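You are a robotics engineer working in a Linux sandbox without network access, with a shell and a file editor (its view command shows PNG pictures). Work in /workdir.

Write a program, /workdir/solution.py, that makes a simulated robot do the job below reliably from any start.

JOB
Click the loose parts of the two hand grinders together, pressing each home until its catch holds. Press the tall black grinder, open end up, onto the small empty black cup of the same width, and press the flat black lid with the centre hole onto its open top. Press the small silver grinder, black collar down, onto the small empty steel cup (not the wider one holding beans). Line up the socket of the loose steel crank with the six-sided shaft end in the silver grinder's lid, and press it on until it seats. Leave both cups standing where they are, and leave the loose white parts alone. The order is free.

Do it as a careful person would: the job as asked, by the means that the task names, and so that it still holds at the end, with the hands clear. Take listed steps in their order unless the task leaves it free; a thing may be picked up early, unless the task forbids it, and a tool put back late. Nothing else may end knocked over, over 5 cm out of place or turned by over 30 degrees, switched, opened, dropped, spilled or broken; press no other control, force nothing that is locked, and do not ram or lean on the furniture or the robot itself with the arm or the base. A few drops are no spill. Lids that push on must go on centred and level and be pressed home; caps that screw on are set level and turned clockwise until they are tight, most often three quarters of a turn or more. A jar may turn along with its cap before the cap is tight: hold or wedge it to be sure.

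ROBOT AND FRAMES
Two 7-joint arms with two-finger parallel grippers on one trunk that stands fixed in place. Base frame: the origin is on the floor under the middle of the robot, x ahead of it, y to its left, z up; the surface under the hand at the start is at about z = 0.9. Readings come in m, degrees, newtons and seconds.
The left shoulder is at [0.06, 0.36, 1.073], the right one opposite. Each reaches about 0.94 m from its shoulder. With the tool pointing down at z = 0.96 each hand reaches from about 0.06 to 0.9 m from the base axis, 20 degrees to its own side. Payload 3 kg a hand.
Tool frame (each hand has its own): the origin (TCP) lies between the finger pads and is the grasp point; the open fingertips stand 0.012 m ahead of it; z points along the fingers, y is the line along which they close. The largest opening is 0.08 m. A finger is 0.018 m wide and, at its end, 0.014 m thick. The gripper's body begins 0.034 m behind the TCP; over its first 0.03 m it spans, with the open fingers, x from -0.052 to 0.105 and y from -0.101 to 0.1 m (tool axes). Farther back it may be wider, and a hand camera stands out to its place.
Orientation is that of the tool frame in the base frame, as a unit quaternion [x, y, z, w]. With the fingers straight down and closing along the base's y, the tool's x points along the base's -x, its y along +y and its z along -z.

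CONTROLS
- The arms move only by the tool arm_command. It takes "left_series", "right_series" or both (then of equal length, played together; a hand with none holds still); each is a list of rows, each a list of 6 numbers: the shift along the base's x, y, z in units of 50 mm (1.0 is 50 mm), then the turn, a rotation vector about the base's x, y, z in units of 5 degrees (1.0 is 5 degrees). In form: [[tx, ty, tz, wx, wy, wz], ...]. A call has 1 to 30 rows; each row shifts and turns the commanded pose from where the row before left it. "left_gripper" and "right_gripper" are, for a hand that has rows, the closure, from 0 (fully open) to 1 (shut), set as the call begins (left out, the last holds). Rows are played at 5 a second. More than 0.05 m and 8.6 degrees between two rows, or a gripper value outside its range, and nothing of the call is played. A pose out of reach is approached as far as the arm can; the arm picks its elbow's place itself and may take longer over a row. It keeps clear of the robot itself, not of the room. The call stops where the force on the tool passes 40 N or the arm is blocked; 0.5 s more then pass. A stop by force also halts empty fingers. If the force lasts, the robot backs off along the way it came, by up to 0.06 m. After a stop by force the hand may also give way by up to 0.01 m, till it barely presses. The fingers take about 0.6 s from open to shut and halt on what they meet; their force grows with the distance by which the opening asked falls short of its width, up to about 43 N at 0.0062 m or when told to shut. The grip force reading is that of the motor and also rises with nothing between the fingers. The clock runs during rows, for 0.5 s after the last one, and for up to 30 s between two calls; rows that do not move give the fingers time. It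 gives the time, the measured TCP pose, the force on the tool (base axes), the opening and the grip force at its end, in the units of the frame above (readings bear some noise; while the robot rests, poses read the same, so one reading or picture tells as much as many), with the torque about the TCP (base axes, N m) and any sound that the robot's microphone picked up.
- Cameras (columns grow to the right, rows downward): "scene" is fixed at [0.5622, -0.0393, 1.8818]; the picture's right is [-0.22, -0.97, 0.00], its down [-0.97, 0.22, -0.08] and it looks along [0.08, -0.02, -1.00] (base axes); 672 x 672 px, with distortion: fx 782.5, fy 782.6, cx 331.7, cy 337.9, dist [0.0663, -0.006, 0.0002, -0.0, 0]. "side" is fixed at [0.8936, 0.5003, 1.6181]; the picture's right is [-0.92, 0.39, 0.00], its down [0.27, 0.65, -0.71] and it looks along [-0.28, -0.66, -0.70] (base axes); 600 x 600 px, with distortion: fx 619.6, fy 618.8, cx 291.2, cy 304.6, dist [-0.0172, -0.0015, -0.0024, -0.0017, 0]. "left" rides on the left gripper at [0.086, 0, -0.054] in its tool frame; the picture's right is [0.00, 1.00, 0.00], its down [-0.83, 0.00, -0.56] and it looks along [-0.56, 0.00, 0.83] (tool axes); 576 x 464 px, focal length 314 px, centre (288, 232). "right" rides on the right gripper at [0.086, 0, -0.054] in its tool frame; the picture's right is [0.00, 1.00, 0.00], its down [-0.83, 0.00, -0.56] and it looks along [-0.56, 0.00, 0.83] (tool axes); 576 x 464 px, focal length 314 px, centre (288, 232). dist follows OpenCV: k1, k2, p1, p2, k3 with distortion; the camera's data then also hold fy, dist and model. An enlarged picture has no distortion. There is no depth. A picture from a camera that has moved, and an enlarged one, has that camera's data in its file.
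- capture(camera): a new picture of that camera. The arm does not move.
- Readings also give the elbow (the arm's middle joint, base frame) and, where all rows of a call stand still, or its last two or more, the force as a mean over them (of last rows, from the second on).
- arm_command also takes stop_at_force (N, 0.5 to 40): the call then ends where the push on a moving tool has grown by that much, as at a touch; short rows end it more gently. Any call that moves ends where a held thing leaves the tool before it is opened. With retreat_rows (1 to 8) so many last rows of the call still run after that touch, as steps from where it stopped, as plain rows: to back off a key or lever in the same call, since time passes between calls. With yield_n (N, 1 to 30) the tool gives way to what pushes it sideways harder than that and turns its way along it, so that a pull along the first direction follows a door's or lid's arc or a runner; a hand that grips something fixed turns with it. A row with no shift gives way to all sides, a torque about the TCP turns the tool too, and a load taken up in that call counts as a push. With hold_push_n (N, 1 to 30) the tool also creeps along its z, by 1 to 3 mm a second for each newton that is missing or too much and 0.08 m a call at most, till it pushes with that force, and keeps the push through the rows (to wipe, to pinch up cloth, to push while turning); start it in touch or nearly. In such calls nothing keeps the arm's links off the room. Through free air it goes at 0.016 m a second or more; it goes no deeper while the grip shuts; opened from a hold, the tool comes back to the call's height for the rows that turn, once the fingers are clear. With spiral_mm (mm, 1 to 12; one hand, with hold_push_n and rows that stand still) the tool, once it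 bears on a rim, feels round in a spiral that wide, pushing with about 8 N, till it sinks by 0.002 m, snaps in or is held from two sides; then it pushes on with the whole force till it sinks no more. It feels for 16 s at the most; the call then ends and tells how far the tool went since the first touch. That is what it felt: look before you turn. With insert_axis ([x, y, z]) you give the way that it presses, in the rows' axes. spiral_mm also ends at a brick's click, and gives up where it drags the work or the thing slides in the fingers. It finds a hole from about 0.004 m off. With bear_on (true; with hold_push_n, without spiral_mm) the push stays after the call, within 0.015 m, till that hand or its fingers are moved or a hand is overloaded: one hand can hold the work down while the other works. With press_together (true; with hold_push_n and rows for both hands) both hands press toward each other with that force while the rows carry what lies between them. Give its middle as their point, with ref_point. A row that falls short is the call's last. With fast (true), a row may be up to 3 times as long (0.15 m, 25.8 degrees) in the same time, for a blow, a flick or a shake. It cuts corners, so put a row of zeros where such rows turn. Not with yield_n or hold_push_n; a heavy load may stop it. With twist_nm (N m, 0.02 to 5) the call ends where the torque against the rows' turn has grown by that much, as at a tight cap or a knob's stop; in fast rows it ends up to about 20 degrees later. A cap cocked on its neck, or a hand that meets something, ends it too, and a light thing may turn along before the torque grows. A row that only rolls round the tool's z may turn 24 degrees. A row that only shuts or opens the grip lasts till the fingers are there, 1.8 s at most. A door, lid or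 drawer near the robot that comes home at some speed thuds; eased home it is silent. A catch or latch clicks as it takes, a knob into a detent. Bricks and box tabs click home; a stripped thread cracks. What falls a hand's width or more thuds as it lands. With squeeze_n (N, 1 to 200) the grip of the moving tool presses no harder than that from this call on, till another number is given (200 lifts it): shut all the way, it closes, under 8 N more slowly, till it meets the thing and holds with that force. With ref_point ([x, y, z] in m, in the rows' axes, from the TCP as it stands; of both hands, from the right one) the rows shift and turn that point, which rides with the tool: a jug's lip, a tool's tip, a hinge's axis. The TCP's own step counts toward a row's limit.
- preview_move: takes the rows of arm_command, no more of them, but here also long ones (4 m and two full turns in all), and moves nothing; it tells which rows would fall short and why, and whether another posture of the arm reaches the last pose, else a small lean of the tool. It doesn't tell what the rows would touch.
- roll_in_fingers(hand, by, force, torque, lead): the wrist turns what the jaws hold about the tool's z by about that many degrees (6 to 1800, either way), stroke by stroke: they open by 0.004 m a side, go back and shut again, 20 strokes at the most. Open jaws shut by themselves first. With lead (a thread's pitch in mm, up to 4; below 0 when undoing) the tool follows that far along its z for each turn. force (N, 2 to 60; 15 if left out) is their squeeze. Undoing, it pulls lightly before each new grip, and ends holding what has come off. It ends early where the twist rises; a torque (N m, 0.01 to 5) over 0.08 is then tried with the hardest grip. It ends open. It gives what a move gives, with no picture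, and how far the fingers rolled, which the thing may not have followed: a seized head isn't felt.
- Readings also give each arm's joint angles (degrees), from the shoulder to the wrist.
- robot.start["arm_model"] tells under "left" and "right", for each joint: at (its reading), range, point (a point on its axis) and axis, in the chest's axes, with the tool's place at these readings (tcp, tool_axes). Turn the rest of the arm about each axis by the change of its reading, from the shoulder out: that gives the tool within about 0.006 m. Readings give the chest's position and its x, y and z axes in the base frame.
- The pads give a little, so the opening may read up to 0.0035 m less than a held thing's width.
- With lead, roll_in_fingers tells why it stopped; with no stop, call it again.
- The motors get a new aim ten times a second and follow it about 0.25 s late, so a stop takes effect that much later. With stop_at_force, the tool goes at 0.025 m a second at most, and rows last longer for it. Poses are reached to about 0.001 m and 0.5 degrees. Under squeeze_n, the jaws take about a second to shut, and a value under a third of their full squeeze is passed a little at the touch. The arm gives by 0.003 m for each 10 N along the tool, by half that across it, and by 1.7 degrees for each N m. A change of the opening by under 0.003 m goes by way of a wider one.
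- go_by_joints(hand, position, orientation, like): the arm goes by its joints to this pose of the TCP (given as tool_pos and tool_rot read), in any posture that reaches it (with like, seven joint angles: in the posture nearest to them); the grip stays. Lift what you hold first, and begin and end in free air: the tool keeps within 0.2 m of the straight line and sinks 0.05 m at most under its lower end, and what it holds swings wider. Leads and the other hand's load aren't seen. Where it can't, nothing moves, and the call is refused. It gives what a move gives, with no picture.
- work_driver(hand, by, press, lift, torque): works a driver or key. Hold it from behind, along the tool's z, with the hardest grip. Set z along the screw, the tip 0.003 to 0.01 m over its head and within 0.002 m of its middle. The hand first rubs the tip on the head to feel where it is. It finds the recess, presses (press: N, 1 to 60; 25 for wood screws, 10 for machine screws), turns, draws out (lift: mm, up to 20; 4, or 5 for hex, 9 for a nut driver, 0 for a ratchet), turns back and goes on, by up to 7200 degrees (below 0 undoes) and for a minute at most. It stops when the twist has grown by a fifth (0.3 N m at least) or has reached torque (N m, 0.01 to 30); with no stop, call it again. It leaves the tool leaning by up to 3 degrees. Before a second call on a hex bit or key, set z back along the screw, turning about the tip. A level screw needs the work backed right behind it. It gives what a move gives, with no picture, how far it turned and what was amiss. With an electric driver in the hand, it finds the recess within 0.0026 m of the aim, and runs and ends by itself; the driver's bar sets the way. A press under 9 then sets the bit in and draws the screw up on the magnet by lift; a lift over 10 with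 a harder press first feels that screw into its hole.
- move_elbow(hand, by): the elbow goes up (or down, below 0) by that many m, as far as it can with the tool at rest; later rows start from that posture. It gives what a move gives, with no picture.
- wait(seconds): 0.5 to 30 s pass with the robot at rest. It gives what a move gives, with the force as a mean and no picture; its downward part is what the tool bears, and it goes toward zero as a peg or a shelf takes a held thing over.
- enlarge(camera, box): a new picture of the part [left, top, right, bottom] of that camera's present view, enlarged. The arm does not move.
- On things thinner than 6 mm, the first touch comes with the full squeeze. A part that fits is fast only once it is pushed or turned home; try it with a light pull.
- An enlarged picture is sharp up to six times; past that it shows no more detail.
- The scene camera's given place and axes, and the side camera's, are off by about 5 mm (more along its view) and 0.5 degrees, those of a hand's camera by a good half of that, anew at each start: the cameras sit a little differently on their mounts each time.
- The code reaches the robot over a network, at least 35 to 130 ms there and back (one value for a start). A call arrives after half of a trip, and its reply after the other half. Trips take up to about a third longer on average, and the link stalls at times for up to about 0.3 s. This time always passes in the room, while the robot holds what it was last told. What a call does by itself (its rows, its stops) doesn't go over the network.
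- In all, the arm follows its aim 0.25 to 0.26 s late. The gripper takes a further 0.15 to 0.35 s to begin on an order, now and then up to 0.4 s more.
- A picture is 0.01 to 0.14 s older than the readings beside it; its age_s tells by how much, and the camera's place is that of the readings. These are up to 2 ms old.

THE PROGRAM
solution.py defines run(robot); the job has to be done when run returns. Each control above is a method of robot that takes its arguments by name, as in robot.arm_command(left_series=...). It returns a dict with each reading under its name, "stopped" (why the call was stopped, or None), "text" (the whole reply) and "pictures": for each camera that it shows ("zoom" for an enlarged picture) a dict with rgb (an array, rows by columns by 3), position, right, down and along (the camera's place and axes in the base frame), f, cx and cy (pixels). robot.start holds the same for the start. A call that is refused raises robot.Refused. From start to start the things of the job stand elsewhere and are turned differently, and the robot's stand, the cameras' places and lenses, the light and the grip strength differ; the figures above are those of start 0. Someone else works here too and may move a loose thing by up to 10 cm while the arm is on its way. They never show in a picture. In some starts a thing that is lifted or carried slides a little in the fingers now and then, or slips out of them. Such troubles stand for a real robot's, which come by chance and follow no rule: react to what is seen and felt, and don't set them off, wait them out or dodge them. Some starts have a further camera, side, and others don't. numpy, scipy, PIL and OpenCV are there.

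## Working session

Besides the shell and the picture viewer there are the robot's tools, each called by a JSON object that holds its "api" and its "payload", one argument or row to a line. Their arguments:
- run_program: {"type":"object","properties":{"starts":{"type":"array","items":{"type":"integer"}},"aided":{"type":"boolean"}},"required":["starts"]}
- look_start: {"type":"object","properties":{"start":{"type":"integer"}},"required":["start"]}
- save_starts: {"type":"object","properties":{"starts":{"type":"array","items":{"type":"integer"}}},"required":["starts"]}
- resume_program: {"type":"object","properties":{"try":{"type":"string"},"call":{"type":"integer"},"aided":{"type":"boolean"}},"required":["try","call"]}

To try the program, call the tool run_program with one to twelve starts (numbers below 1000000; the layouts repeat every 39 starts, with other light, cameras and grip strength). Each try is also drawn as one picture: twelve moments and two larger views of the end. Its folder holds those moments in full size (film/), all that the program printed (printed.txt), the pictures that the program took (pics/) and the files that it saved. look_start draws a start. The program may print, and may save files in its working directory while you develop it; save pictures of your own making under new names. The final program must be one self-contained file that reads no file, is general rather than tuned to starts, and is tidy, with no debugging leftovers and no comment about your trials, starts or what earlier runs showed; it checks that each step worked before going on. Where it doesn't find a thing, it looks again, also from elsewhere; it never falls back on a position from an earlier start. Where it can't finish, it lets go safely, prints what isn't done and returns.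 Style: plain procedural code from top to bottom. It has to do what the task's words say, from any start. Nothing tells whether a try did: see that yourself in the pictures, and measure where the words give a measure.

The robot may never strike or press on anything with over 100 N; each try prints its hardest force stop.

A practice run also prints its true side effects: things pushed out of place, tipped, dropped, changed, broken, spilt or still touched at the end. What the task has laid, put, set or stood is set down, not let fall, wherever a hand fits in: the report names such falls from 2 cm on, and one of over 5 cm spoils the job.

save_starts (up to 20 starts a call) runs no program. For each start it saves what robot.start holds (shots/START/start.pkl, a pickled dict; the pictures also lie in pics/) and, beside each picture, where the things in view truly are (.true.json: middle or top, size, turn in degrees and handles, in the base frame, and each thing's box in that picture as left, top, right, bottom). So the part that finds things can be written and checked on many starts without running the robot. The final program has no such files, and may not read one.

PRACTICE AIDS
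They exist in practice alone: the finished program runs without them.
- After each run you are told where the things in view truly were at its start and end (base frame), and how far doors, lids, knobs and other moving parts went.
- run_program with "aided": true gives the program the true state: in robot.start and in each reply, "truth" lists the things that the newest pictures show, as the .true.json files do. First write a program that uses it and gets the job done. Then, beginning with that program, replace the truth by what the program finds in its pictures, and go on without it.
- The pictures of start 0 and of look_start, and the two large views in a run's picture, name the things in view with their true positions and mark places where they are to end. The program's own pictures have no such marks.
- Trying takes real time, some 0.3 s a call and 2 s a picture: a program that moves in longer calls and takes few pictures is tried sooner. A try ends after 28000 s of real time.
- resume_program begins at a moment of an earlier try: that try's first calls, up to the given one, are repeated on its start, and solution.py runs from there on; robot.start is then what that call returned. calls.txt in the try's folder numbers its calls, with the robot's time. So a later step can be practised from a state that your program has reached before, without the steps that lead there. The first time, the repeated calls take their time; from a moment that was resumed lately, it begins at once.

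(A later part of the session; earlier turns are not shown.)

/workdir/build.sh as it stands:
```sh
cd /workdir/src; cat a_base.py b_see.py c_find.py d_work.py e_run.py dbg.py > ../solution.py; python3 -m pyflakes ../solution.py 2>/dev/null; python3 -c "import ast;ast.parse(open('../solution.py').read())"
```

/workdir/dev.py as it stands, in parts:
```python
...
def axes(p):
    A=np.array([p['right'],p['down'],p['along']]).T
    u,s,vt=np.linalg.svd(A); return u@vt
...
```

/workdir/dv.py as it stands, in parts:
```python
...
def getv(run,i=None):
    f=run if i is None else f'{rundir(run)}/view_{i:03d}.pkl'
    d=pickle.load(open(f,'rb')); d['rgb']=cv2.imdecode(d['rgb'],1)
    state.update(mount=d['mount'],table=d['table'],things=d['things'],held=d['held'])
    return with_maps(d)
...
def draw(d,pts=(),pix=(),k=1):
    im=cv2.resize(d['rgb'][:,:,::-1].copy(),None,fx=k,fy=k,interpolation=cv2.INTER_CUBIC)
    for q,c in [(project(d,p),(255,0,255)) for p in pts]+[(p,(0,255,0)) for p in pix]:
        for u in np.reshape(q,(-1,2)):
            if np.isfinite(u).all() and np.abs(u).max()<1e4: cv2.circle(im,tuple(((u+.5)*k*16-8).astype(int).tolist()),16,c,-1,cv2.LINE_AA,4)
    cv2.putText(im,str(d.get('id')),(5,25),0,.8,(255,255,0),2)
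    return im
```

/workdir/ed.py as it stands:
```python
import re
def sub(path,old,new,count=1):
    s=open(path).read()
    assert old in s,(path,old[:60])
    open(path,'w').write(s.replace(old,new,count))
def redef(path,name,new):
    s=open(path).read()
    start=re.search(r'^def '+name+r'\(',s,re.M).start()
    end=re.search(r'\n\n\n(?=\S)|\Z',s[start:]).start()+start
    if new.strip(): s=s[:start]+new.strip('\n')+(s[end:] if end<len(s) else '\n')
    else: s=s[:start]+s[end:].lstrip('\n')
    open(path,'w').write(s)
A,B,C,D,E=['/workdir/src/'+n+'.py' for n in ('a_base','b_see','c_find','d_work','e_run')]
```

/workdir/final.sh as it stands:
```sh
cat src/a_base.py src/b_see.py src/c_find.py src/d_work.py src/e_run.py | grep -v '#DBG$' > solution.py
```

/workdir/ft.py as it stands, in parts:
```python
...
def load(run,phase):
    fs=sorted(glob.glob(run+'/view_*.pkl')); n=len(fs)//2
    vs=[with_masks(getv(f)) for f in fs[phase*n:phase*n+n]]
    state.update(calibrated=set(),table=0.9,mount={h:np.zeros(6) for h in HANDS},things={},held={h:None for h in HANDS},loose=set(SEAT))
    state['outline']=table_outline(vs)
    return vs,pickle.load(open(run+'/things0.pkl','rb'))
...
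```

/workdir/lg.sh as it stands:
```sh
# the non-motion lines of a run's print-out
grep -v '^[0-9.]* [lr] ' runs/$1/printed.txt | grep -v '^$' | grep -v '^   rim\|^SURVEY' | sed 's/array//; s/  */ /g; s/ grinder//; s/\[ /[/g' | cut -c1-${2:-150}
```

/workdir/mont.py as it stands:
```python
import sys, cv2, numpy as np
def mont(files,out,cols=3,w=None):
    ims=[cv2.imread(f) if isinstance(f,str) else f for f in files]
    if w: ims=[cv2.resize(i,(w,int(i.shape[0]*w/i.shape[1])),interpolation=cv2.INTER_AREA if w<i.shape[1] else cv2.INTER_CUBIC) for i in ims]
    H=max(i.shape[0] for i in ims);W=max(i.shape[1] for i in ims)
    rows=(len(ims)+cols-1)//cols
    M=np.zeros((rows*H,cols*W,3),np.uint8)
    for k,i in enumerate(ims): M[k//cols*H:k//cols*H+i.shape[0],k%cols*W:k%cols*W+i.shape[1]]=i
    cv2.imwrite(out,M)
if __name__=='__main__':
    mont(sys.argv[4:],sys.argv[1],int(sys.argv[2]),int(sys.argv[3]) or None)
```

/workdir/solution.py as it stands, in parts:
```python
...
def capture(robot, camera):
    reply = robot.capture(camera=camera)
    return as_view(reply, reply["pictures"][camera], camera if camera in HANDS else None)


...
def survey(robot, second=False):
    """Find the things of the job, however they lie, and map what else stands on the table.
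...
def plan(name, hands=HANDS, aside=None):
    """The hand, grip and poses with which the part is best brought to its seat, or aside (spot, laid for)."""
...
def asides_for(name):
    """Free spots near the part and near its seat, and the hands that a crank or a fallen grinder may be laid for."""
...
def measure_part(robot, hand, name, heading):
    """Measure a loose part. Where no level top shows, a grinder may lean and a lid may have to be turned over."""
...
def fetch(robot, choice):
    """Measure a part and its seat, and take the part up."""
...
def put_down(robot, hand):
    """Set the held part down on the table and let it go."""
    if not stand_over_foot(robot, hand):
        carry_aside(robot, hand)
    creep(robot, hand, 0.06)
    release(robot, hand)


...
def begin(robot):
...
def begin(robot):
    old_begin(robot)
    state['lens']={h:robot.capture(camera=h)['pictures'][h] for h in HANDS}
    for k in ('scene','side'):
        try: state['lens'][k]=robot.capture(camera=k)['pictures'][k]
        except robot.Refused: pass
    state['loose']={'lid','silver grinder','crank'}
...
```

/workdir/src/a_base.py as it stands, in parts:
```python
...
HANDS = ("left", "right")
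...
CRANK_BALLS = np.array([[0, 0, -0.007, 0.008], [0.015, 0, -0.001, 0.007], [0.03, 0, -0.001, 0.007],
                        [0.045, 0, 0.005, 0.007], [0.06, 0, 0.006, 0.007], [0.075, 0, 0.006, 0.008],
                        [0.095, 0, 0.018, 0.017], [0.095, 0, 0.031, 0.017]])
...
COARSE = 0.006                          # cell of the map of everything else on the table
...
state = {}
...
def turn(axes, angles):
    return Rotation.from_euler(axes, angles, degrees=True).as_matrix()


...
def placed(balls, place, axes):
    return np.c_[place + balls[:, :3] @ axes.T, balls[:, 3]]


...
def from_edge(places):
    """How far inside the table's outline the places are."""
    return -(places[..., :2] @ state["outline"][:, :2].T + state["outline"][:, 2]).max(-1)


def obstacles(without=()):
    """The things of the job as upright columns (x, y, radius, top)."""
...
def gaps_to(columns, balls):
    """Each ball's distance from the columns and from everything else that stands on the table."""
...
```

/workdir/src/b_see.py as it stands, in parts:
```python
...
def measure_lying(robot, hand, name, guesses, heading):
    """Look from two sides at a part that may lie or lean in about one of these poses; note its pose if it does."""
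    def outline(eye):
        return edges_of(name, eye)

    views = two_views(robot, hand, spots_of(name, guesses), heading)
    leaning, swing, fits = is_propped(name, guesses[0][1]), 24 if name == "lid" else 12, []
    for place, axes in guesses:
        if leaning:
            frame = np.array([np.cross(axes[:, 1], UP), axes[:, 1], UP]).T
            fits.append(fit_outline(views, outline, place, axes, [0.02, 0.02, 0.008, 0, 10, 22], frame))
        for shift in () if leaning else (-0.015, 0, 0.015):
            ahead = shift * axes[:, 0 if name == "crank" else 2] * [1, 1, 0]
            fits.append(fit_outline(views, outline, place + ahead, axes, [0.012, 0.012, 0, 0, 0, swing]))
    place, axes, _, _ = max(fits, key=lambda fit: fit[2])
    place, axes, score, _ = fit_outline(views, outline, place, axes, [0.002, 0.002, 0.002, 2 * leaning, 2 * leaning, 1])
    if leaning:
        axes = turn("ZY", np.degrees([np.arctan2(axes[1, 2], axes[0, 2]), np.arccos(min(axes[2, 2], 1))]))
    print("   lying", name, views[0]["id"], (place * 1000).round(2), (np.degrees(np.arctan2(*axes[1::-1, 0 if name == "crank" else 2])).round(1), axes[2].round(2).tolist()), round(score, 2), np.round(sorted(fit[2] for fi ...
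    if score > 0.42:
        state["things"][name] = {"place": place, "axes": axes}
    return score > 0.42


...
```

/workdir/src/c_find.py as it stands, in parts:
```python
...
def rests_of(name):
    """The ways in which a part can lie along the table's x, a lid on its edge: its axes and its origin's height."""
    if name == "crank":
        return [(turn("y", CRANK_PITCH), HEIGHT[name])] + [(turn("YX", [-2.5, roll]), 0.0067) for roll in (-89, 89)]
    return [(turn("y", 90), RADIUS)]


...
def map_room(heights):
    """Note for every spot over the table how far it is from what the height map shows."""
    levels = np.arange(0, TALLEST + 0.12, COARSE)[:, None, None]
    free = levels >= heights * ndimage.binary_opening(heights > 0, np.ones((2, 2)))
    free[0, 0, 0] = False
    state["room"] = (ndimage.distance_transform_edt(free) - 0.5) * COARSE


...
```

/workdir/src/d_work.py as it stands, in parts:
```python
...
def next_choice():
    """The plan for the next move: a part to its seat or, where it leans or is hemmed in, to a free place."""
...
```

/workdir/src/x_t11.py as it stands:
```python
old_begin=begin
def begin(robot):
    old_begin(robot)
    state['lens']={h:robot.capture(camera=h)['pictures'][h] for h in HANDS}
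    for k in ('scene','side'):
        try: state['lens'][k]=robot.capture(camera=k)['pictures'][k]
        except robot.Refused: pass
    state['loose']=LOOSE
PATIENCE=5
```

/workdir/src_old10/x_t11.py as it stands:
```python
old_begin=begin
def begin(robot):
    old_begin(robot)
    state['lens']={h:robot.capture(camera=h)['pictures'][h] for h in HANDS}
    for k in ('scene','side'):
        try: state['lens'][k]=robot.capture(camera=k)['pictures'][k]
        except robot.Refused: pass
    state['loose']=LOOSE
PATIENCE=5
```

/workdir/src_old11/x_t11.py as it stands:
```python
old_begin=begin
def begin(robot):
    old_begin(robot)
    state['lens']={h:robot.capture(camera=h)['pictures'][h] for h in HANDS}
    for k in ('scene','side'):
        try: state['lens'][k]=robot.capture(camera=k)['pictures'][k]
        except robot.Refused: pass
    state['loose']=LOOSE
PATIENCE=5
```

```bash
cd /workdir; python3 - <<'E'
from ed import *
sub(B,'''    if score > 0.42:
        state["things"][name] = {"place": place, "axes": axes}
    return score > 0.42
''','''    found = score > (0.33 if name == "lid" and abs(axes[2, 2]) < 0.5 else 0.42)
    if found:
        state["things"][name] = {"place": place, "axes": axes}
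    return found
''')
E
cat > sw4.py <<'E'
import os; os.environ['OMP_NUM_THREADS']='1'; os.environ['OPENBLAS_NUM_THREADS']='1'
from dv import *
import time,copy
seed=int(sys.argv[1]); rng=np.random.default_rng(seed)
S=pickle.load(open('crankstates.pkl','rb'))
t0=time.time()
while time.time()-t0<float(sys.argv[2]):
    k=rng.choice(sorted(S)); d=copy.deepcopy(S[k])
    state.update(d['rest']); state.update(table=d['table'],things=d['things'],held=dict.fromkeys(HANDS),random=rng,setbacks=0,unreached=[])
    map_room(d['rest']['heights']*COARSE)
    a,b=state['things']['crank']['place'],state['things']['silver grinder']['place']
    p=a+rng.uniform(0,1)*(b-a)+rng.normal(0,0.05,3); hd=rng.uniform(0,360)
    rest,h=rests_of('crank')[0]; A_=turn('z',hd)@rest
    p[2]=state['table']+h
    balls=placed(CRANK_BALLS,p,A_)
    if gaps_to(obstacles(without=['crank']),balls).min()<0.001 or from_edge(balls[:,:3]).min()<0.0: continue
    state['things']['crank']={'place':p,'axes':A_}; out=[]; t=time.time()
    try:
        for _ in range(4):
            c=next_choice(); out.append((c['hand'][0],'aside' if c['aside'] else 'seat','rev' if c['grip'][1][1,1]<0 else '',round(c['cost'])))
            if not c['aside']: break
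            state['things']['crank']=dict(zip(('place','axes'),c['put']))
    except RuntimeError: out.append('BAD')
    print(k,p[:2].round(2),round(hd),out,'gap',gaps_to(obstacles(without=['crank']),balls).min().round(3),round(time.time()-t,1),flush=True)
E
(python3 sw4.py 1 70 > /tmp/s1 2>&1 &  python3 sw4.py 2 70 > /tmp/s2 2>&1; wait); cat /tmp/s1 /tmp/s2 | wc -l; cat /tmp/s1 /tmp/s2 | grep 'aside\|BAD\|Error'; (python3 sw3.py 1 60 > /tmp/s1 2>&1 &  python3 sw3.py 2 60 > /tmp/s2 2>&1; wait); cat /tmp/s1 /tmp/s2 | cut -c1-8 | sort | uniq -c
```

```text
294
16 [ 0.61 -0.18] 235 [('r', 'aside', 'rev', 2), ('r', 'seat', '', 6)] gap 0.035 0.7
24 [ 0.71 -0.23] 285 [('r', 'aside', 'rev', 12), ('r', 'seat', '', 11)] gap 0.057 1.4
12 [ 0.68 -0.14] 271 [('l', 'aside', '', 13), ('r', 'seat', '', 6)] gap 0.071 1.6
25 [ 0.58 -0.2 ] 17 [('r', 'aside', '', 1), ('r', 'seat', '', 0)] gap 0.084 1.8
19 [ 0.63 -0.31] 191 [('r', 'aside', 'rev', 20), ('r', 'seat', '', 5)] gap 0.048 1.0
20 [ 0.71 -0.19] 263 [('r', 'aside', 'rev', 4), ('r', 'seat', '', 35)] gap 0.142 0.8
9 [ 0.62 -0.23] 222 [('r', 'aside', 'rev', 2), ('r', 'seat', '', 6)] gap 0.154 1.1
12 [ 0.73 -0.31] 137 [('r', 'aside', 'rev', 2), ('r', 'seat', '', 10)] gap 0.057 1.3
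22 [ 0.77 -0.11] 200 [('r', 'aside', 'rev', 2), ('r', 'seat', '', 29)] gap 0.042 1.3
16 [ 0.58 -0.16] 63 [('r', 'aside', '', 3), ('r', 'seat', '', 2)] gap 0.068 1.3
22 [ 0.57 -0.22] 237 [('r', 'aside', 'rev', 2), ('r', 'seat', '', 25)] gap 0.159 0.8
10 [ 0.74 -0.28] 341 [('r', 'aside', 'rev', 33), ('r', 'seat', '', 5)] gap 0.011 0.5
16 [ 0.63 -0.18] 133 [('l', 'aside', 'rev', 2), ('r', 'seat', '', 5)] gap 0.019 1.1
6 [ 0.61 -0.17] 238 [('r', 'aside', 'rev', 3), ('r', 'seat', '', 5)] gap 0.008 1.3
3 [ 0.68 -0.25] 223 ['BAD'] gap 0.042 0.1
0 [ 0.79 -0.04] 50 ['BAD'] gap 0.036 0.1
23 [0.76 0.01] 265 [('r', 'aside', 'rev', 7), ('l', 'seat', '', 95)] gap 0.038 0.7
24 [ 0.64 -0.21] 259 [('r', 'aside', 'rev', 3), ('r', 'seat', '', 15)] gap 0.121 1.1
23 [0.75 0.05] 20 ['BAD'] gap 0.005 0.1
5 [ 0.78 -0.24] 37 ['BAD'] gap 0.014 0.1
16 [ 0.59 -0.25] 257 [('r', 'aside', 'rev', 3), ('r', 'seat', '', 6)] gap 0.055 1.0
3 [ 0.71 -0.37] 307 [('r', 'aside', 'rev', 34), ('r', 'seat', '', 5)] gap 0.006 0.5
1 [ 0.73 -0.24] 210 ['BAD'] gap 0.03 0.1
15 [ 0.58 -0.  ] 30 ['BAD'] gap 0.004 0.3
12 [ 0.71 -0.22] 256 [('r', 'aside', 'rev', 26), ('r', 'seat', '', 10)] gap 0.061 0.5
9 [ 0.65 -0.26] 232 [('r', 'aside', 'rev', 2), ('r', 'seat', '', 6)] gap 0.177 1.1
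27 [ 0.78 -0.03] 130 ['BAD'] gap 0.02 0.2
2 [ 0.63 -0.2 ] 257 [('r', 'aside', 'rev', 4), ('r', 'seat', '', 31)] gap 0.12 0.9
23 [0.89 0.05] 49 ['BAD'] gap 0.012 0.0
1 [ 0.67 -0.37] 350 ['BAD'] gap 0.003 0.1
8 [ 0.69 -0.22] 260 [('r', 'aside', 'rev', 33), ('r', 'seat', '', 9)] gap 0.073 0.9
3 [ 0.66 -0.22] 227 ['BAD'] gap 0.07 0.1
6 [ 0.62 -0.2 ] 290 [('r', 'aside', 'rev', 5), ('r', 'seat', '', 5)] gap 0.038 1.6
20 [ 0.78 -0.06] 350 ['BAD'] gap 0.025 0.1
11 [ 0.54 -0.25] 266 ['BAD'] gap 0.047 0.1
19 [ 0.67 -0.42] 58 [('r', 'aside', '', 56), ('r', 'seat', '', 2)] gap 0.017 1.0
7 [ 0.65 -0.24] 34 ['BAD'] gap 0.011 0.2
22 [ 0.76 -0.13] 136 [('r', 'aside', 'rev', 6), ('r', 'seat', '', 29)] gap 0.043 0.8
11 [ 0.57 -0.2 ] 264 ['BAD'] gap 0.018 0.1
4 [ 0.71 -0.23] 210 [('r', 'aside', 'rev', 2), ('r', 'seat', '', 35)] gap 0.154 0.7
3 [ 0.69 -0.22] 213 ['BAD'] gap 0.06 0.1
24 [ 0.67 -0.23] 216 [('r', 'aside', 'rev', 1), ('r', 'seat', '', 15)] gap 0.09 0.8
10 [ 0.73 -0.24] 178 [('r', 'aside', 'rev', 51), ('r', 'seat', '', 5)] gap 0.028 0.5
9 [ 0.66 -0.12] 142 [('r', 'aside', 'rev', 47), ('r', 'seat', '', 6)] gap 0.037 0.8
27 [0.74 0.02] 76 [('r', 'aside', '', 77), ('l', 'seat', '', 26)] gap 0.044 0.6
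7 [ 0.63 -0.31] 3 [('r', 'aside', 'rev', 61), ('r', 'seat', '', 2)] gap 0.005 0.8
6 [ 0.69 -0.12] 310 [('r', 'aside', 'rev', 27), ('r', 'seat', '', 4)] gap 0.021 0.6
8 [ 0.78 -0.19] 240 ['BAD'] gap 0.008 0.1
9 [ 0.67 -0.15] 165 [('r', 'aside', 'rev', 37), ('r', 'seat', '', 6)] gap 0.067 0.7
0 [ 0.72 -0.08] 198 [('r', 'aside', 'rev', 5), ('r', 'seat', '', 8)] gap 0.019 1.0
6 [ 0.59 -0.22] 329 [('r', 'aside', '', 2), ('r', 'seat', '', 1)] gap 0.071 1.7
0 [ 0.74 -0.08] 276 [('r', 'aside', 'rev', 3), ('r', 'seat', '', 10)] gap 0.021 1.0
2 [ 0.88 -0.27] 153 ['BAD'] gap 0.039 0.8
24 [ 0.78 -0.25] 300 [('r', 'aside', 'rev', 30), ('r', 'seat', '', 11)] gap 0.006 0.8
16 [ 0.73 -0.29] 32 [('r', 'aside', '', 32), ('r', 'seat', '', 3)] gap 0.063 0.8
22 [ 0.76 -0.05] 170 ['BAD'] gap 0.048 0.2
17 [ 0.67 -0.08] 291 [('r', 'aside', 'rev', 28), ('r', 'seat', '', 12)] gap 0.059 0.6
28 [ 0.64 -0.05] 208 ['BAD'] gap 0.002 0.3
25 [ 0.64 -0.22] 228 ['BAD'] gap 0.008 0.1
11 [ 0.66 -0.27] 150 ['BAD'] gap 0.01 0.2
5 [ 0.76 -0.24] 141 [('r', 'aside', 'rev', 3), ('r', 'seat', '', 17)] gap 0.026 0.7
15 [ 0.65 -0.06] 285 [('r', 'aside', 'rev', 4), ('r', 'seat', '', 5)] gap 0.026 0.8
9 [ 0.72 -0.12] 289 [('r', 'aside', 'rev', 3), ('r', 'seat', '', 6)] gap 0.044 1.6
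27 [0.78 0.03] 243 ['BAD'] gap 0.027 0.1
6 [ 0.6  -0.11] 53 ['BAD'] gap 0.005 0.4
2 [ 0.71 -0.23] 235 [('r', 'aside', 'rev', 3), ('r', 'seat', '', 42)] gap 0.109 0.7
5 [ 0.75 -0.2 ] 33 [('r', 'aside', '', 39), ('r', 'seat', '', 6)] gap 0.038 0.7
26 [ 0.76 -0.17] 261 [('r', 'aside', 'rev', 3), ('r', 'seat', '', 10)] gap 0.156 1.1
7 [ 0.67 -0.33] 249 [('r', 'aside', 'rev', 6), ('r', 'seat', '', 2)] gap 0.042 1.0
23 [ 0.82 -0.02] 155 ['BAD'] gap 0.024 0.1
2 [ 0.85 -0.23] 98 ['BAD'] gap 0.025 0.0
5 [ 0.79 -0.22] 253 ['BAD'] gap 0.006 0.1
12 [ 0.78 -0.18] 199 [('r', 'aside', 'rev', 25), ('r', 'seat', '', 10)] gap 0.034 1.1
10 [ 0.69 -0.2 ] 248 ['BAD'] gap 0.015 0.0
4 [ 0.75 -0.21] 231 [('r', 'aside', 'rev', 3), ('r', 'seat', '', 70)] gap 0.109 0.8
13 [ 0.77 -0.06] 358 ['BAD'] gap 0.021 0.1
13 [ 0.7  -0.11] 94 [('r', 'aside', '', 72), ('r', 'seat', '', 3)] gap 0.007 0.5
5 [ 0.77 -0.25] 267 ['BAD'] gap 0.015 0.1
3 [ 0.66 -0.36] 273 [('r', 'aside', 'rev', 54), ('r', 'seat', '', 5)] gap 0.015 1.1
28 [ 0.56 -0.08] 199 [('r', 'aside', 'rev', 2), ('r', 'seat', '', 5)] gap 0.04 2.6
2 [ 0.65 -0.1 ] 260 [('r', 'aside', 'rev', 3), ('r', 'seat', '', 37)] gap 0.211 1.5
23 [ 0.82 -0.02] 1 ['BAD'] gap 0.028 0.1
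23 [ 0.74 -0.07] 165 [('r', 'aside', 'rev', 2), ('l', 'seat', '', 96)] gap 0.109 3.2
28 [ 0.61 -0.14] 319 [('r', 'aside', 'rev', 35), ('r', 'seat', '', 5)] gap 0.013 2.1
20 [ 0.74 -0.14] 231 [('r', 'aside', 'rev', 3), ('r', 'seat', '', 39)] gap 0.117 0.7
4 [ 0.86 -0.26] 112 ['BAD'] gap 0.005 0.1
22 [0.79 0.  ] 55 ['BAD'] gap 0.029 0.1
22 [ 0.79 -0.07] 82 ['BAD'] gap 0.007 0.1
27 [ 0.76 -0.1 ] 277 [('r', 'aside', '', 4), ('l', 'seat', '', 26)] gap 0.049 1.1
11 [ 0.56 -0.2 ] 36 [('r', 'aside', '', 1), ('r', 'seat', '', 0)] gap 0.069 1.4
18 [ 0.56 -0.23] 263 [('r', 'aside', 'rev', 3), ('r', 'seat', '', 6)] gap 0.025 0.7
4 [ 0.73 -0.23] 270 [('r', 'aside', '', 3), ('r', 'seat', '', 14)] gap 0.124 1.4
28 [ 0.72 -0.1 ] 228 ['BAD'] gap 0.04 0.1
25 [ 0.73 -0.11] 280 [('r', 'aside', '', 3), ('r', 'seat', '', 0)] gap 0.122 1.8
1 [ 0.65 -0.35] 221 [('r', 'aside', 'rev', 32), ('r', 'seat', '', 5)] gap 0.013 0.5
9 [ 0.72 -0.07] 262 [('r', 'aside', 'rev', 51), ('r', 'seat', '', 6)] gap 0.003 0.9
23 [0.79 0.02] 93 ['BAD'] gap 0.012 0.1
24 [ 0.68 -0.18] 212 [('r', 'aside', 'rev', 1), ('r', 'seat', '', 11)] gap 0.09 1.1
20 [0.75 0.03] 152 ['BAD'] gap 0.014 0.1
18 [ 0.59 -0.16] 212 [('r', 'aside', 'rev', 13), ('r', 'seat', '', 5)] gap 0.04 1.3
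19 [ 0.71 -0.14] 267 [('r', 'aside', 'rev', 3), ('r', 'seat', '', 5)] gap 0.126 1.3
0 [ 0.67 -0.12] 263 [('r', 'aside', 'rev', 3), ('r', 'seat', '', 10)] gap 0.071 0.8
24 [ 0.75 -0.2 ] 104 [('r', 'aside', 'rev', 9), ('r', 'seat', '', 11)] gap 0.011 1.0
27 [0.88 0.08] 147 ['BAD'] gap 0.004 0.1
6 [ 0.56 -0.13] 73 [('r', 'aside', '', 53), ('r', 'seat', '', 5)] gap 0.046 0.9
21 [ 0.77 -0.22] 268 ['BAD'] gap 0.072 0.1
11 [ 0.63 -0.25] 138 [('r', 'aside', 'rev', 30), ('r', 'seat', '', 3)] gap 0.007 1.1
23 [ 0.76 -0.14] 248 [('r', 'aside', 'rev', 2), ('l', 'seat', '', 96)] gap 0.094 0.6
8 [ 0.71 -0.23] 73 [('r', 'aside', '', 13), ('r', 'seat', '', 4)] gap 0.053 0.8
18 [ 0.6  -0.27] 211 [('r', 'aside', 'rev', 1), ('r', 'seat', '', 6)] gap 0.026 0.8
     89 BAD norm
     50 OK  flip
    289 OK  norm
```

```bash
cd /workdir; sh build.sh; sed "s/LOOSE/{'crank'}/; s/PATIENCE=5/PATIENCE=4/" src/x_t11.py >> solution.py; cat >> solution.py <<'E'
old_next=next_choice; old_grips=grips_of; first=[1]
def grips_of(name, aside):
    g=old_grips(name,aside)
    return [x for x in g if x[1][1,1]<0] if first else g
def next_choice():
    try: return old_next()
    finally: first.clear()
E
```

```text
(no output)
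```

{"api": "resume_program", "payload": {
  "try": "065_start35",
  "call": 296
}}

```text
start 35: the program ran to its end; ended at 1098 s after 201 calls; force stops 1, the hardest at 44 N; side effects: none; picture: runs/069_start35/film.png
truly, at the start (base frame, m): tall grinder catch cup middle [0.807, 0.22, 0.926], turned -37.0 degrees; tall coffee grinder middle [0.76, 0.01, 0.973], turned 90.0 degrees; small grinder catch cup middle [0.617, -0.021, 0.926], turned -18.0 degrees; small grinder hex drive middle [0.74, -0.25, 0.998], turned 90.0 degrees; small grinder lid middle [0.74, -0.25, 1.0], turned 90.0 degrees; plunger middle [0.649, 0.455, 1.023], turned 110.0 degrees; small coffee grinder middle [0.74, -0.25, 0.961], turned 90.0 degrees; small grinder crank handle middle [0.61, -0.131, 0.902], turned 90.0 degrees; small grinder crank knob middle [0.61, -0.08, 0.923], turned to -0.0 degrees (shut 0.0, open 360.0); tall grinder lid middle [0.72, 0.28, 0.906], turned 90.0 degrees; tall grinder shaft middle [0.76, 0.01, 0.957], turned to -0.0 degrees (shut 0.0, open 360.0); coffee press middle [0.64, 0.48, 0.986], turned 110.0 degrees; tall grinder ring burr middle [0.76, 0.01, 0.918], turned 90.0 degrees; tall grinder cone burr middle [0.76, 0.01, 0.918], turned 90.0 degrees; glass succulent planter middle [0.64, -0.56, 0.942], turned 90.0 degrees; small grinder click washer middle [0.875, -0.142, 0.902], turned 105.0 degrees
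truly, at the end (base frame, m): tall grinder catch cup middle [0.807, 0.22, 0.926], turned -36.0 degrees; tall coffee grinder middle [0.807, 0.22, 1.002], turned 126.0 degrees; small grinder catch cup middle [0.617, -0.021, 0.926], turned -18.0 degrees; small grinder hex drive middle [0.617, -0.021, 1.027], turned 114.0 degrees; plunger middle [0.649, 0.455, 1.023], turned 110.0 degrees; coffee press middle [0.64, 0.48, 0.986], turned 110.0 degrees
truly, parts that move: small grinder crank knob turns from 0 (shut) to 360 (open) degrees: -0 at the start, -121.7 to -0 on the way, -121.5 at the end; tall grinder shaft turns from 0 (shut) to 360 (open) degrees: -0 at the start, -0 to -0 on the way, -0 at the end; kitchen scale tare button slides from 0 (shut) to 2 (open) mm: -0 at the start, -0 to -0 on the way, -0 at the end; small grinder shaft turns from 0 (shut) to 360 (open) degrees: -0 at the start, -0 to -0 on the way, -0 at the end
```

```bash
cd /workdir; sh lg.sh 069_start35 170 | head -60
```

```text
 found lid [0.808 0.222 1.061] 0.39 0.63
 found silver [0.618 -0.02 1.036] 0.44 1.43
 cal left silver [616.75 -21.22 1035.37 23.28 -0.27 -0.7 5.15 1.53 -6.27 0.94] 0.407
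 lying crank 18 [853.55 468.61 907.71] (np.float64(85.8), [0.04, -1.0, 0.02]) 0.13 [0.11 0.09 0.08 0.08 0.08 0.07 0.07]
 cal right silver [616.85 -21.3 1035.65 23.31 -1.24 -3.42 1.78 2.55 -3.88 2.79] 0.347
 lying crank 27 [634.82 -179.95 907.26] (np.float64(93.4), [0.04, 1.0, 0.02]) 0.66 [0.64 0.63 0.62 0.36 0.36 0.34 0.3 ]
 again crank 29 [0.08 0.08 0.19] 0.0 0.64 0.63
setback: the crank has been turned over and has to be found again
ERR the crank has been turned over and has to be found again
 found lid [0.808 0.222 1.061] 0.45 0.63
 found silver [0.618 -0.02 1.036] 0.54 1.49
 lying crank 40 [741.51 -198.45 915.57] (np.float64(166.2), [-0.2, 0.0, 0.98]) 0.71 [0.7 0.7 0.31 0.29 0.29 0.22 0.21]
setback: no loose part can be reached
ERR no loose part can be reached
 found lid [0.806 0.222 1.061] 0.47 0.67
 found silver [0.618 -0.02 1.036] 0.53 1.47
 lying crank 52 [741.73 -198.74 915.2 ] (np.float64(166.0), [-0.2, 0.0, 0.98]) 0.69 [0.69 0.68 0.68 0.35 0.35 0.22 0.22]
PLAN crank right 0 7 7 None
 top silver [616.64 -21.02 1035.23 23.4 ] 0.089
 shaft -6.6 0.66 []
 lying crank 56 [741.48 -198.52 915.75] (np.float64(166.1), [-0.2, 0.0, 0.98]) 0.62 [0.61 0.6 0.6 ]
 again crank 58 [0.9 0.04 0.45] 0.1 0.65 0.34
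 grip crank 59 tip [-0.14 -0.02 -0.15] turn [0. 0.2 -0.1] 0.64 0.55 []
 grip crank 60 tip [-1.63 0.01 0.01] turn [0. 3.9 -0.1] 0.67 0.31 []
SLID
 grip crank 61 tip [-0.47 -0.02 0.22] turn [-0. 0.6 -0. ] 0.72 0.7 []
 again silver 62 [0.37 -0.22 0. ] 0.0 0.73 0.42
FEEL crank [-0. -0. 0.] [0.1 0.1 2.5]
PRESS 8 [619.1 -21.1 1048.8] 0
LEFT crank [0.3 0.1 2.5]
PRESS 12 [617.4 -21.1 1053.1] 1
HOME crank [0. 0. 1.8] True
the crank has clicked onto the silver
DONE crank
END set() 2 1 
```

```bash
cd /workdir; sh build.sh; cat >> solution.py <<'E'
old_grips=grips_of
def grips_of(name, aside):
    return [x for x in old_grips(name,aside) if x[1][1,1]<0]
def run(robot):
    begin(robot); survey(robot)
    for k in range(2):
        cs=[c for c in (plan('crank',aside=a) for a in asides_for('crank')) if c]
        c=min(cs,key=lambda c:c['cost']); print('CH',c['hand'],c['aside'],c['cost'],c['put'][0],np.degrees(np.arctan2(c['put'][1][1,0],c['put'][1][0,0])))
        fetch(robot,c); capture(robot,c['hand']); put_down(robot,c['hand'])
    measure_part(robot,c['hand'],'crank',0); print(' '*3000)
E
```

```text
(no output)
```

{"api": "run_program", "payload": {
  "starts": [31]
}}

```text
start 31: the program ran to its end; ended at 248 s after 107 calls; force stops 0; side effects: none; picture: runs/070_start31/film.png
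truly, at the start (base frame, m): tall grinder catch cup middle [0.761, 0.035, 0.926], turned -117.0 degrees; tall coffee grinder middle [0.71, -0.04, 0.973], turned 90.0 degrees; small grinder catch cup middle [0.543, -0.073, 0.926], turned -137.0 degrees; small grinder hex drive middle [0.69, -0.3, 0.998], turned 90.0 degrees; small grinder lid middle [0.69, -0.3, 1.0], turned 90.0 degrees; small coffee grinder middle [0.69, -0.3, 0.961], turned 90.0 degrees; plunger middle [0.599, 0.405, 1.023], turned 110.0 degrees; tall grinder shaft middle [0.71, -0.04, 0.957], turned to -0.0 degrees (shut 0.0, open 360.0); tall grinder lid middle [0.67, 0.23, 0.906], turned 90.0 degrees; small grinder crank handle middle [0.56, -0.181, 0.902], turned 90.0 degrees; tall grinder ring burr middle [0.71, -0.04, 0.918], turned 90.0 degrees; tall grinder cone burr middle [0.71, -0.04, 0.918], turned 90.0 degrees; small grinder crank knob middle [0.56, -0.13, 0.923], turned to -0.0 degrees (shut 0.0, open 360.0); glass succulent planter middle [0.59, -0.61, 0.942], turned 90.0 degrees; coffee press middle [0.59, 0.43, 0.986], turned 110.0 degrees
truly, at the end (base frame, m): tall grinder catch cup middle [0.761, 0.035, 0.926], turned -117.0 degrees; tall coffee grinder middle [0.71, -0.04, 0.973], turned 90.0 degrees; small grinder catch cup middle [0.54, -0.064, 0.926], turned -134.0 degrees; small grinder hex drive middle [0.69, -0.3, 0.998], turned 90.0 degrees; small grinder crank knob middle [0.568, -0.416, 0.923], turned to 8.0 degrees (shut 0.0, open 360.0); small grinder crank handle middle [0.619, -0.42, 0.902], turned 176.0 degrees; small grinder lid middle [0.69, -0.3, 1.0], turned 90.0 degrees; small coffee grinder middle [0.69, -0.3, 0.961], turned 90.0 degrees; glass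 succulent planter middle [0.59, -0.61, 0.942], turned 90.0 degrees; plunger middle [0.599, 0.405, 1.023], turned 110.0 degrees; small grinder click washer middle [0.825, -0.192, 0.902], turned 105.0 degrees; small grinder adjustment nut middle [0.855, -0.212, 0.903], turned 130.0 degrees; coffee press middle [0.59, 0.43, 0.986], turned 110.0 degrees; small grinder ring burr middle [0.843, -0.146, 0.907], turned -12.0 degrees; small grinder cone burr middle [0.843, -0.146, 0.908], turned 110.0 degrees; tall grinder shaft middle [0.71, -0.04, 0.957], turned to -0.0 degrees (shut 0.0, open 360.0)
truly, parts that move: tall grinder shaft turns from 0 (shut) to 360 (open) degrees: -0 at the start, -0 to -0 on the way, -0 at the end; small grinder crank knob turns from 0 (shut) to 360 (open) degrees: -0 at the start, -0 to 8 on the way, 8 at the end; kitchen scale tare button slides from 0 (shut) to 2 (open) mm: -0 at the start, -0 to -0 on the way, -0 at the end
```

```bash
cd /workdir; sh lg.sh 070_start31 170 | head -60
```

```text
 found black cup [0.762 0.036 0.952] 0.4 0.11
 found steel cup [0.544 -0.072 0.952] 0.42 0.63
 found lid [0.67 0.232 0.913] 0.47 0.6
 found silver [0.692 -0.3 1.006] 0.5 1.41
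 found black [0.712 -0.04 1.022] 0.44 0.13
 cal right steel cup [543.05 -73.17 951.91 23.37 -3.12 1.76 2.32 -0.82 -4.53 -1.03] 0.31
 lying crank 18 [560.29 -228.36 915.2 ] (np.float64(90.0), [-0.2, 0.0, 0.98]) 0.68 [0.68 0.68 0.66 0.29 0.29 0.29 0.26]
CH left (([0.6, -0.2]), 'right') 62.68777825099394 [0.597 -0.2488 0.9152] 86.50436138175506
 cal left steel cup [543.07 -73.12 952.43 23.16 -1.29 -2.65 0.44 2.33 -1.25 3.96] 0.319
 lying crank 27 [560.28 -227.95 915.46] (np.float64(90.1), [-0.2, 0.0, 0.98]) 0.58 [0.57 0.57 0.57]
 again crank 29 [-0.2 -0.57 -0.85] 0.0 0.55 0.37
CH right (([0.62, -0.42]), 'left') 5.16747958496761 [0.6688 -0.4237 0.9152] 175.676408221862
 lying crank 31 [572.22 -193.46 915.25] (np.float64(-13.6), [-0.2, -0.0, 0.98]) 0.66 [0.66 0.33 0.21]
 again crank 33 [2.78 -0.81 1.53] 0.1 0.59 0.49
 lying crank 35 [666.53 -423.76 914.69] (np.float64(175.7), [-0.2, -0.0, 0.98]) 0.6 [0.59 0.58 0.58]
 
```

```bash
cd /workdir; grep -a -B3 -A22 'again crank 29' runs/070_start31/printed.txt | sed 's/ T .* g / g /; s/ J .* E [-0-9. ]*//' | cut -c1-260; python3 - <<'E'
from dv import *
mont([draw(getv('070_start31',i)) for i in (29,30,31,34)],'v/a.png',4,390)
E
```

```text
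   lying crank 27 [ 560.28 -227.95  915.46] (np.float64(90.1), [-0.2, 0.0, 0.98]) 0.58 [0.57 0.57 0.57]
163.3 l 0.5595 -0.1461 0.995 [-87.    0.1 -15. ] F -0.2 0.0 -0.8 g 0.0326 e [ 0.5 -0.5  1.1]{'squeeze_n': 200, 'left_gripper': 0.5925}  
165.7 l 0.5599 -0.1585 0.962 [-90.    0.1   8.8] F -0.4 -1.2 0.2 g 0.0326 e [-0.2  0.2 -0.7]
   again crank 29 [-0.2  -0.57 -0.85] 0.0 0.55 0.37
168.7 l 0.5611 -0.1586 0.9209 [-90.    0.1   8.8] F 1.1 -0.9 0.9 g 0.0326 e [ 1.1  0.  -0.2]{'stop_at_force': 6}  
169.9 l 0.5609 -0.16 0.9174 [-90.    0.1   8.8] F -0.1 -0.4 0.5 g 0.0326 e [ 0.8 -1.3 -0.3]
171.2 l 0.5605 -0.1587 0.9184 [-90.    0.1   8.8] F 0.6 0.3 -0.1 g 0.0326 e [ 0.4 -0.   0.7]
173.0 l 0.5605 -0.1588 0.9188 [-90.    0.1   8.8] F 0.2 -1.0 0.7 g 0.0117 e [ 0.2 -0.1  0.8]{'squeeze_n': 200, 'left_gripper': 1.0}  
174.6 l 0.5605 -0.1587 0.938 [-90.    0.1   8.8] F 0.4 -0.1 -0.5 g 0.0117 e [ 0.2 -0.   0. ]
180.1 l 0.6197 -0.2049 0.9381 [-193.4    0.1    8.8] F -0.6 0.0 0.2 g 0.0117 e [ 0.  -0.2 -0.4]
181.8 l 0.6196 -0.205 0.9304 [-193.4    0.1    8.8] F -0.3 -0.1 0.2 g 0.0117 e [-0.1 -0.2 -8. ]{'hold_push_n': 3, 'insert_axis': [0, 0, -1]}  
183.6 l 0.6192 -0.2056 0.9232 [-193.4    0.1    8.8] F 0.4 -0.5 0.6 g 0.0117 e [-0.4 -0.6 -7.2]{'hold_push_n': 3, 'insert_axis': [0, 0, -1]}  
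185.4 l 0.6198 -0.2048 0.9189 [-193.4    0.1    8.8] F -0.4 1.3 3.3 g 0.0117 e [ 0.6  0.8 -4.3]{'hold_push_n': 3, 'insert_axis': [0, 0, -1]}  
187.1 l 0.6198 -0.2049 0.9189 [-193.4    0.1    8.8] F 0.4 0.0 2.9 g 0.0117 e [ 0.  -0.1  0. ]{'hold_push_n': 3, 'insert_axis': [0, 0, -1]}  
188.9 l 0.6197 -0.2051 0.9176 [-193.4    0.1    8.8] F -0.5 -0.2 0.3 g 0.0327 e [-0.1 -0.2 -1.3]{'squeeze_n': 200, 'left_gripper': 0.5925}  
190.5 l 0.6201 -0.2059 0.9368 [-193.4    0.1    8.8] F -0.3 -0.1 0.4 g 0.0327 e [ 0.3 -1.  -2.1]
CH right (array([ 0.62, -0.42]), 'left') 5.16747958496761 [ 0.6688 -0.4237  0.9152] 175.676408221862
197.9 l 0.3797 0.3589 1.2494 [ 0.   0.3 -0.1] F -0.2 0.0 0.5 g 0.0327 e [-0.3 -1.1 -0.6]
198.6 l 0.3798 0.3588 1.2494 [-0.1  0.3 -0.1] F 0.4 0.0 -1.1 g 0.0327 e [-0.2 -1.2 -0.6]
200.0 r 0.3803 -0.3597 1.2504 [ 0.1 -0.  -0.1] F 0.4 0.9 -0.8 g 0.0804 e [0.2 0.2 0.2]{'squeeze_n': 200, 'right_gripper': 0.0}  
206.3 r 0.5674 -0.1974 0.9899 [176.4   0.1  29.9] F 0.6 0.1 -0.5 g 0.0804 e [-0.6  1.3 -1.7]
208.5 r 0.6117 -0.203 0.9977 [176.6  -0.    0.3] F -0.3 0.3 0.7 g 0.0804 e [-0.6 -1.4 -1. ]
   lying crank 31 [ 572.22 -193.46  915.25] (np.float64(-13.6), [-0.2, -0.0, 0.98]) 0.66 [0.66 0.33 0.21]
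213.4 r 0.6117 -0.2031 0.9977 [176.6  -0.    0.3] F 0.2 -0.5 0.6 g 0.0328 e [-0.4 -1.  -0.6]{'squeeze_n': 200, 'right_gripper': 0.5925}  
215.4 r 0.638 -0.2107 0.9592 [166.5   0.4  -1.5] F -0.5 -0.2 0.2 g 0.0328 e [-0.8 -1.1 -2.2]
   again crank 33 [ 2.78 -0.81  1.53] 0.1 0.59 0.49
```

View /workdir/v/a.png

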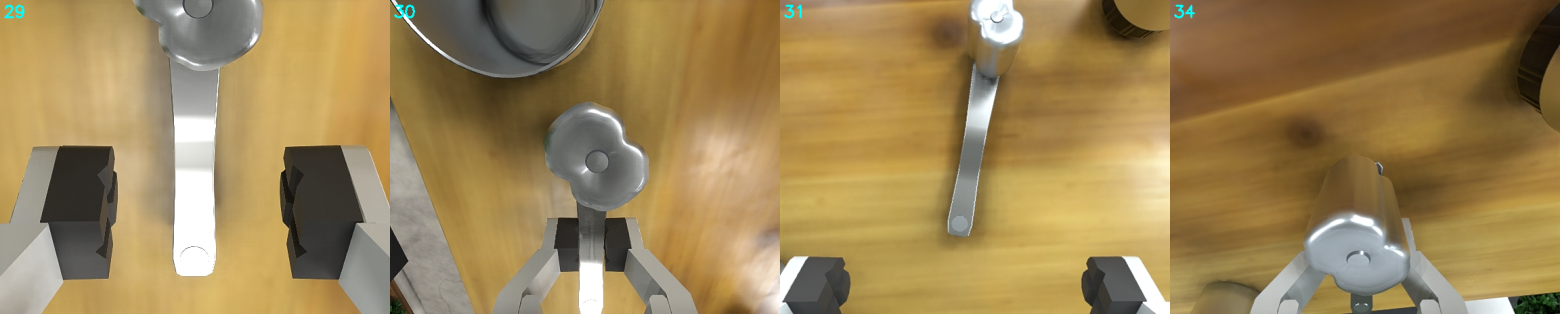

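```bash
cd /workdir; grep -a -A6 'again crank 33' runs/070_start31/printed.txt | sed 's/ T .* g / g /; s/ J .* E [-0-9. ]*//' | cut -c1-160; sh final.sh; awk 'length>120' solution.py; grep -c DBG solution.py; cp solution.py solution_tidy_v12.py; rm -rf src_old12; cp -r src src_old12
```

```text
   again crank 33 [ 2.78 -0.81  1.53] 0.1 0.59 0.49
218.0 r 0.6377 -0.2104 0.9208 [166.5   0.4  -1.5] F 0.3 0.0 -0.6 g 0.0328 e [-0.8 -0.4  0.1]{'stop_at_force': 6}  
219.2 r 0.6387 -0.2098 0.9169 [166.5   0.4  -1.5] F 0.7 -0.3 0.8 g 0.0328 e [-0.1 -0.2  0.5]
221.1 r 0.6387 -0.2098 0.9168 [166.5   0.4  -1.5] F -0.8 -0.6 -0.1 g 0.0133 e [-0.  -0.1  0.2]{'squeeze_n': 200, 'right_gripper': 1.0}  
222.7 r 0.6387 -0.2091 0.9363 [166.5   0.4  -1.5] F 0.4 0.5 -0.6 g 0.0133 e [-0.   0.6 -0.3]
229.4 r 0.5998 -0.4193 1.0602 [-3.7  0.3 -1.3] F 0.7 0.8 -0.1 g 0.0133 e [-0.7 -0.8  0.2]
232.0 r 0.5997 -0.4191 0.9372 [-4.4  0.3 -1.3] F 0.2 0.3 -0.8 g 0.0133 e [-0.8 -0.6  0.4]
0
```

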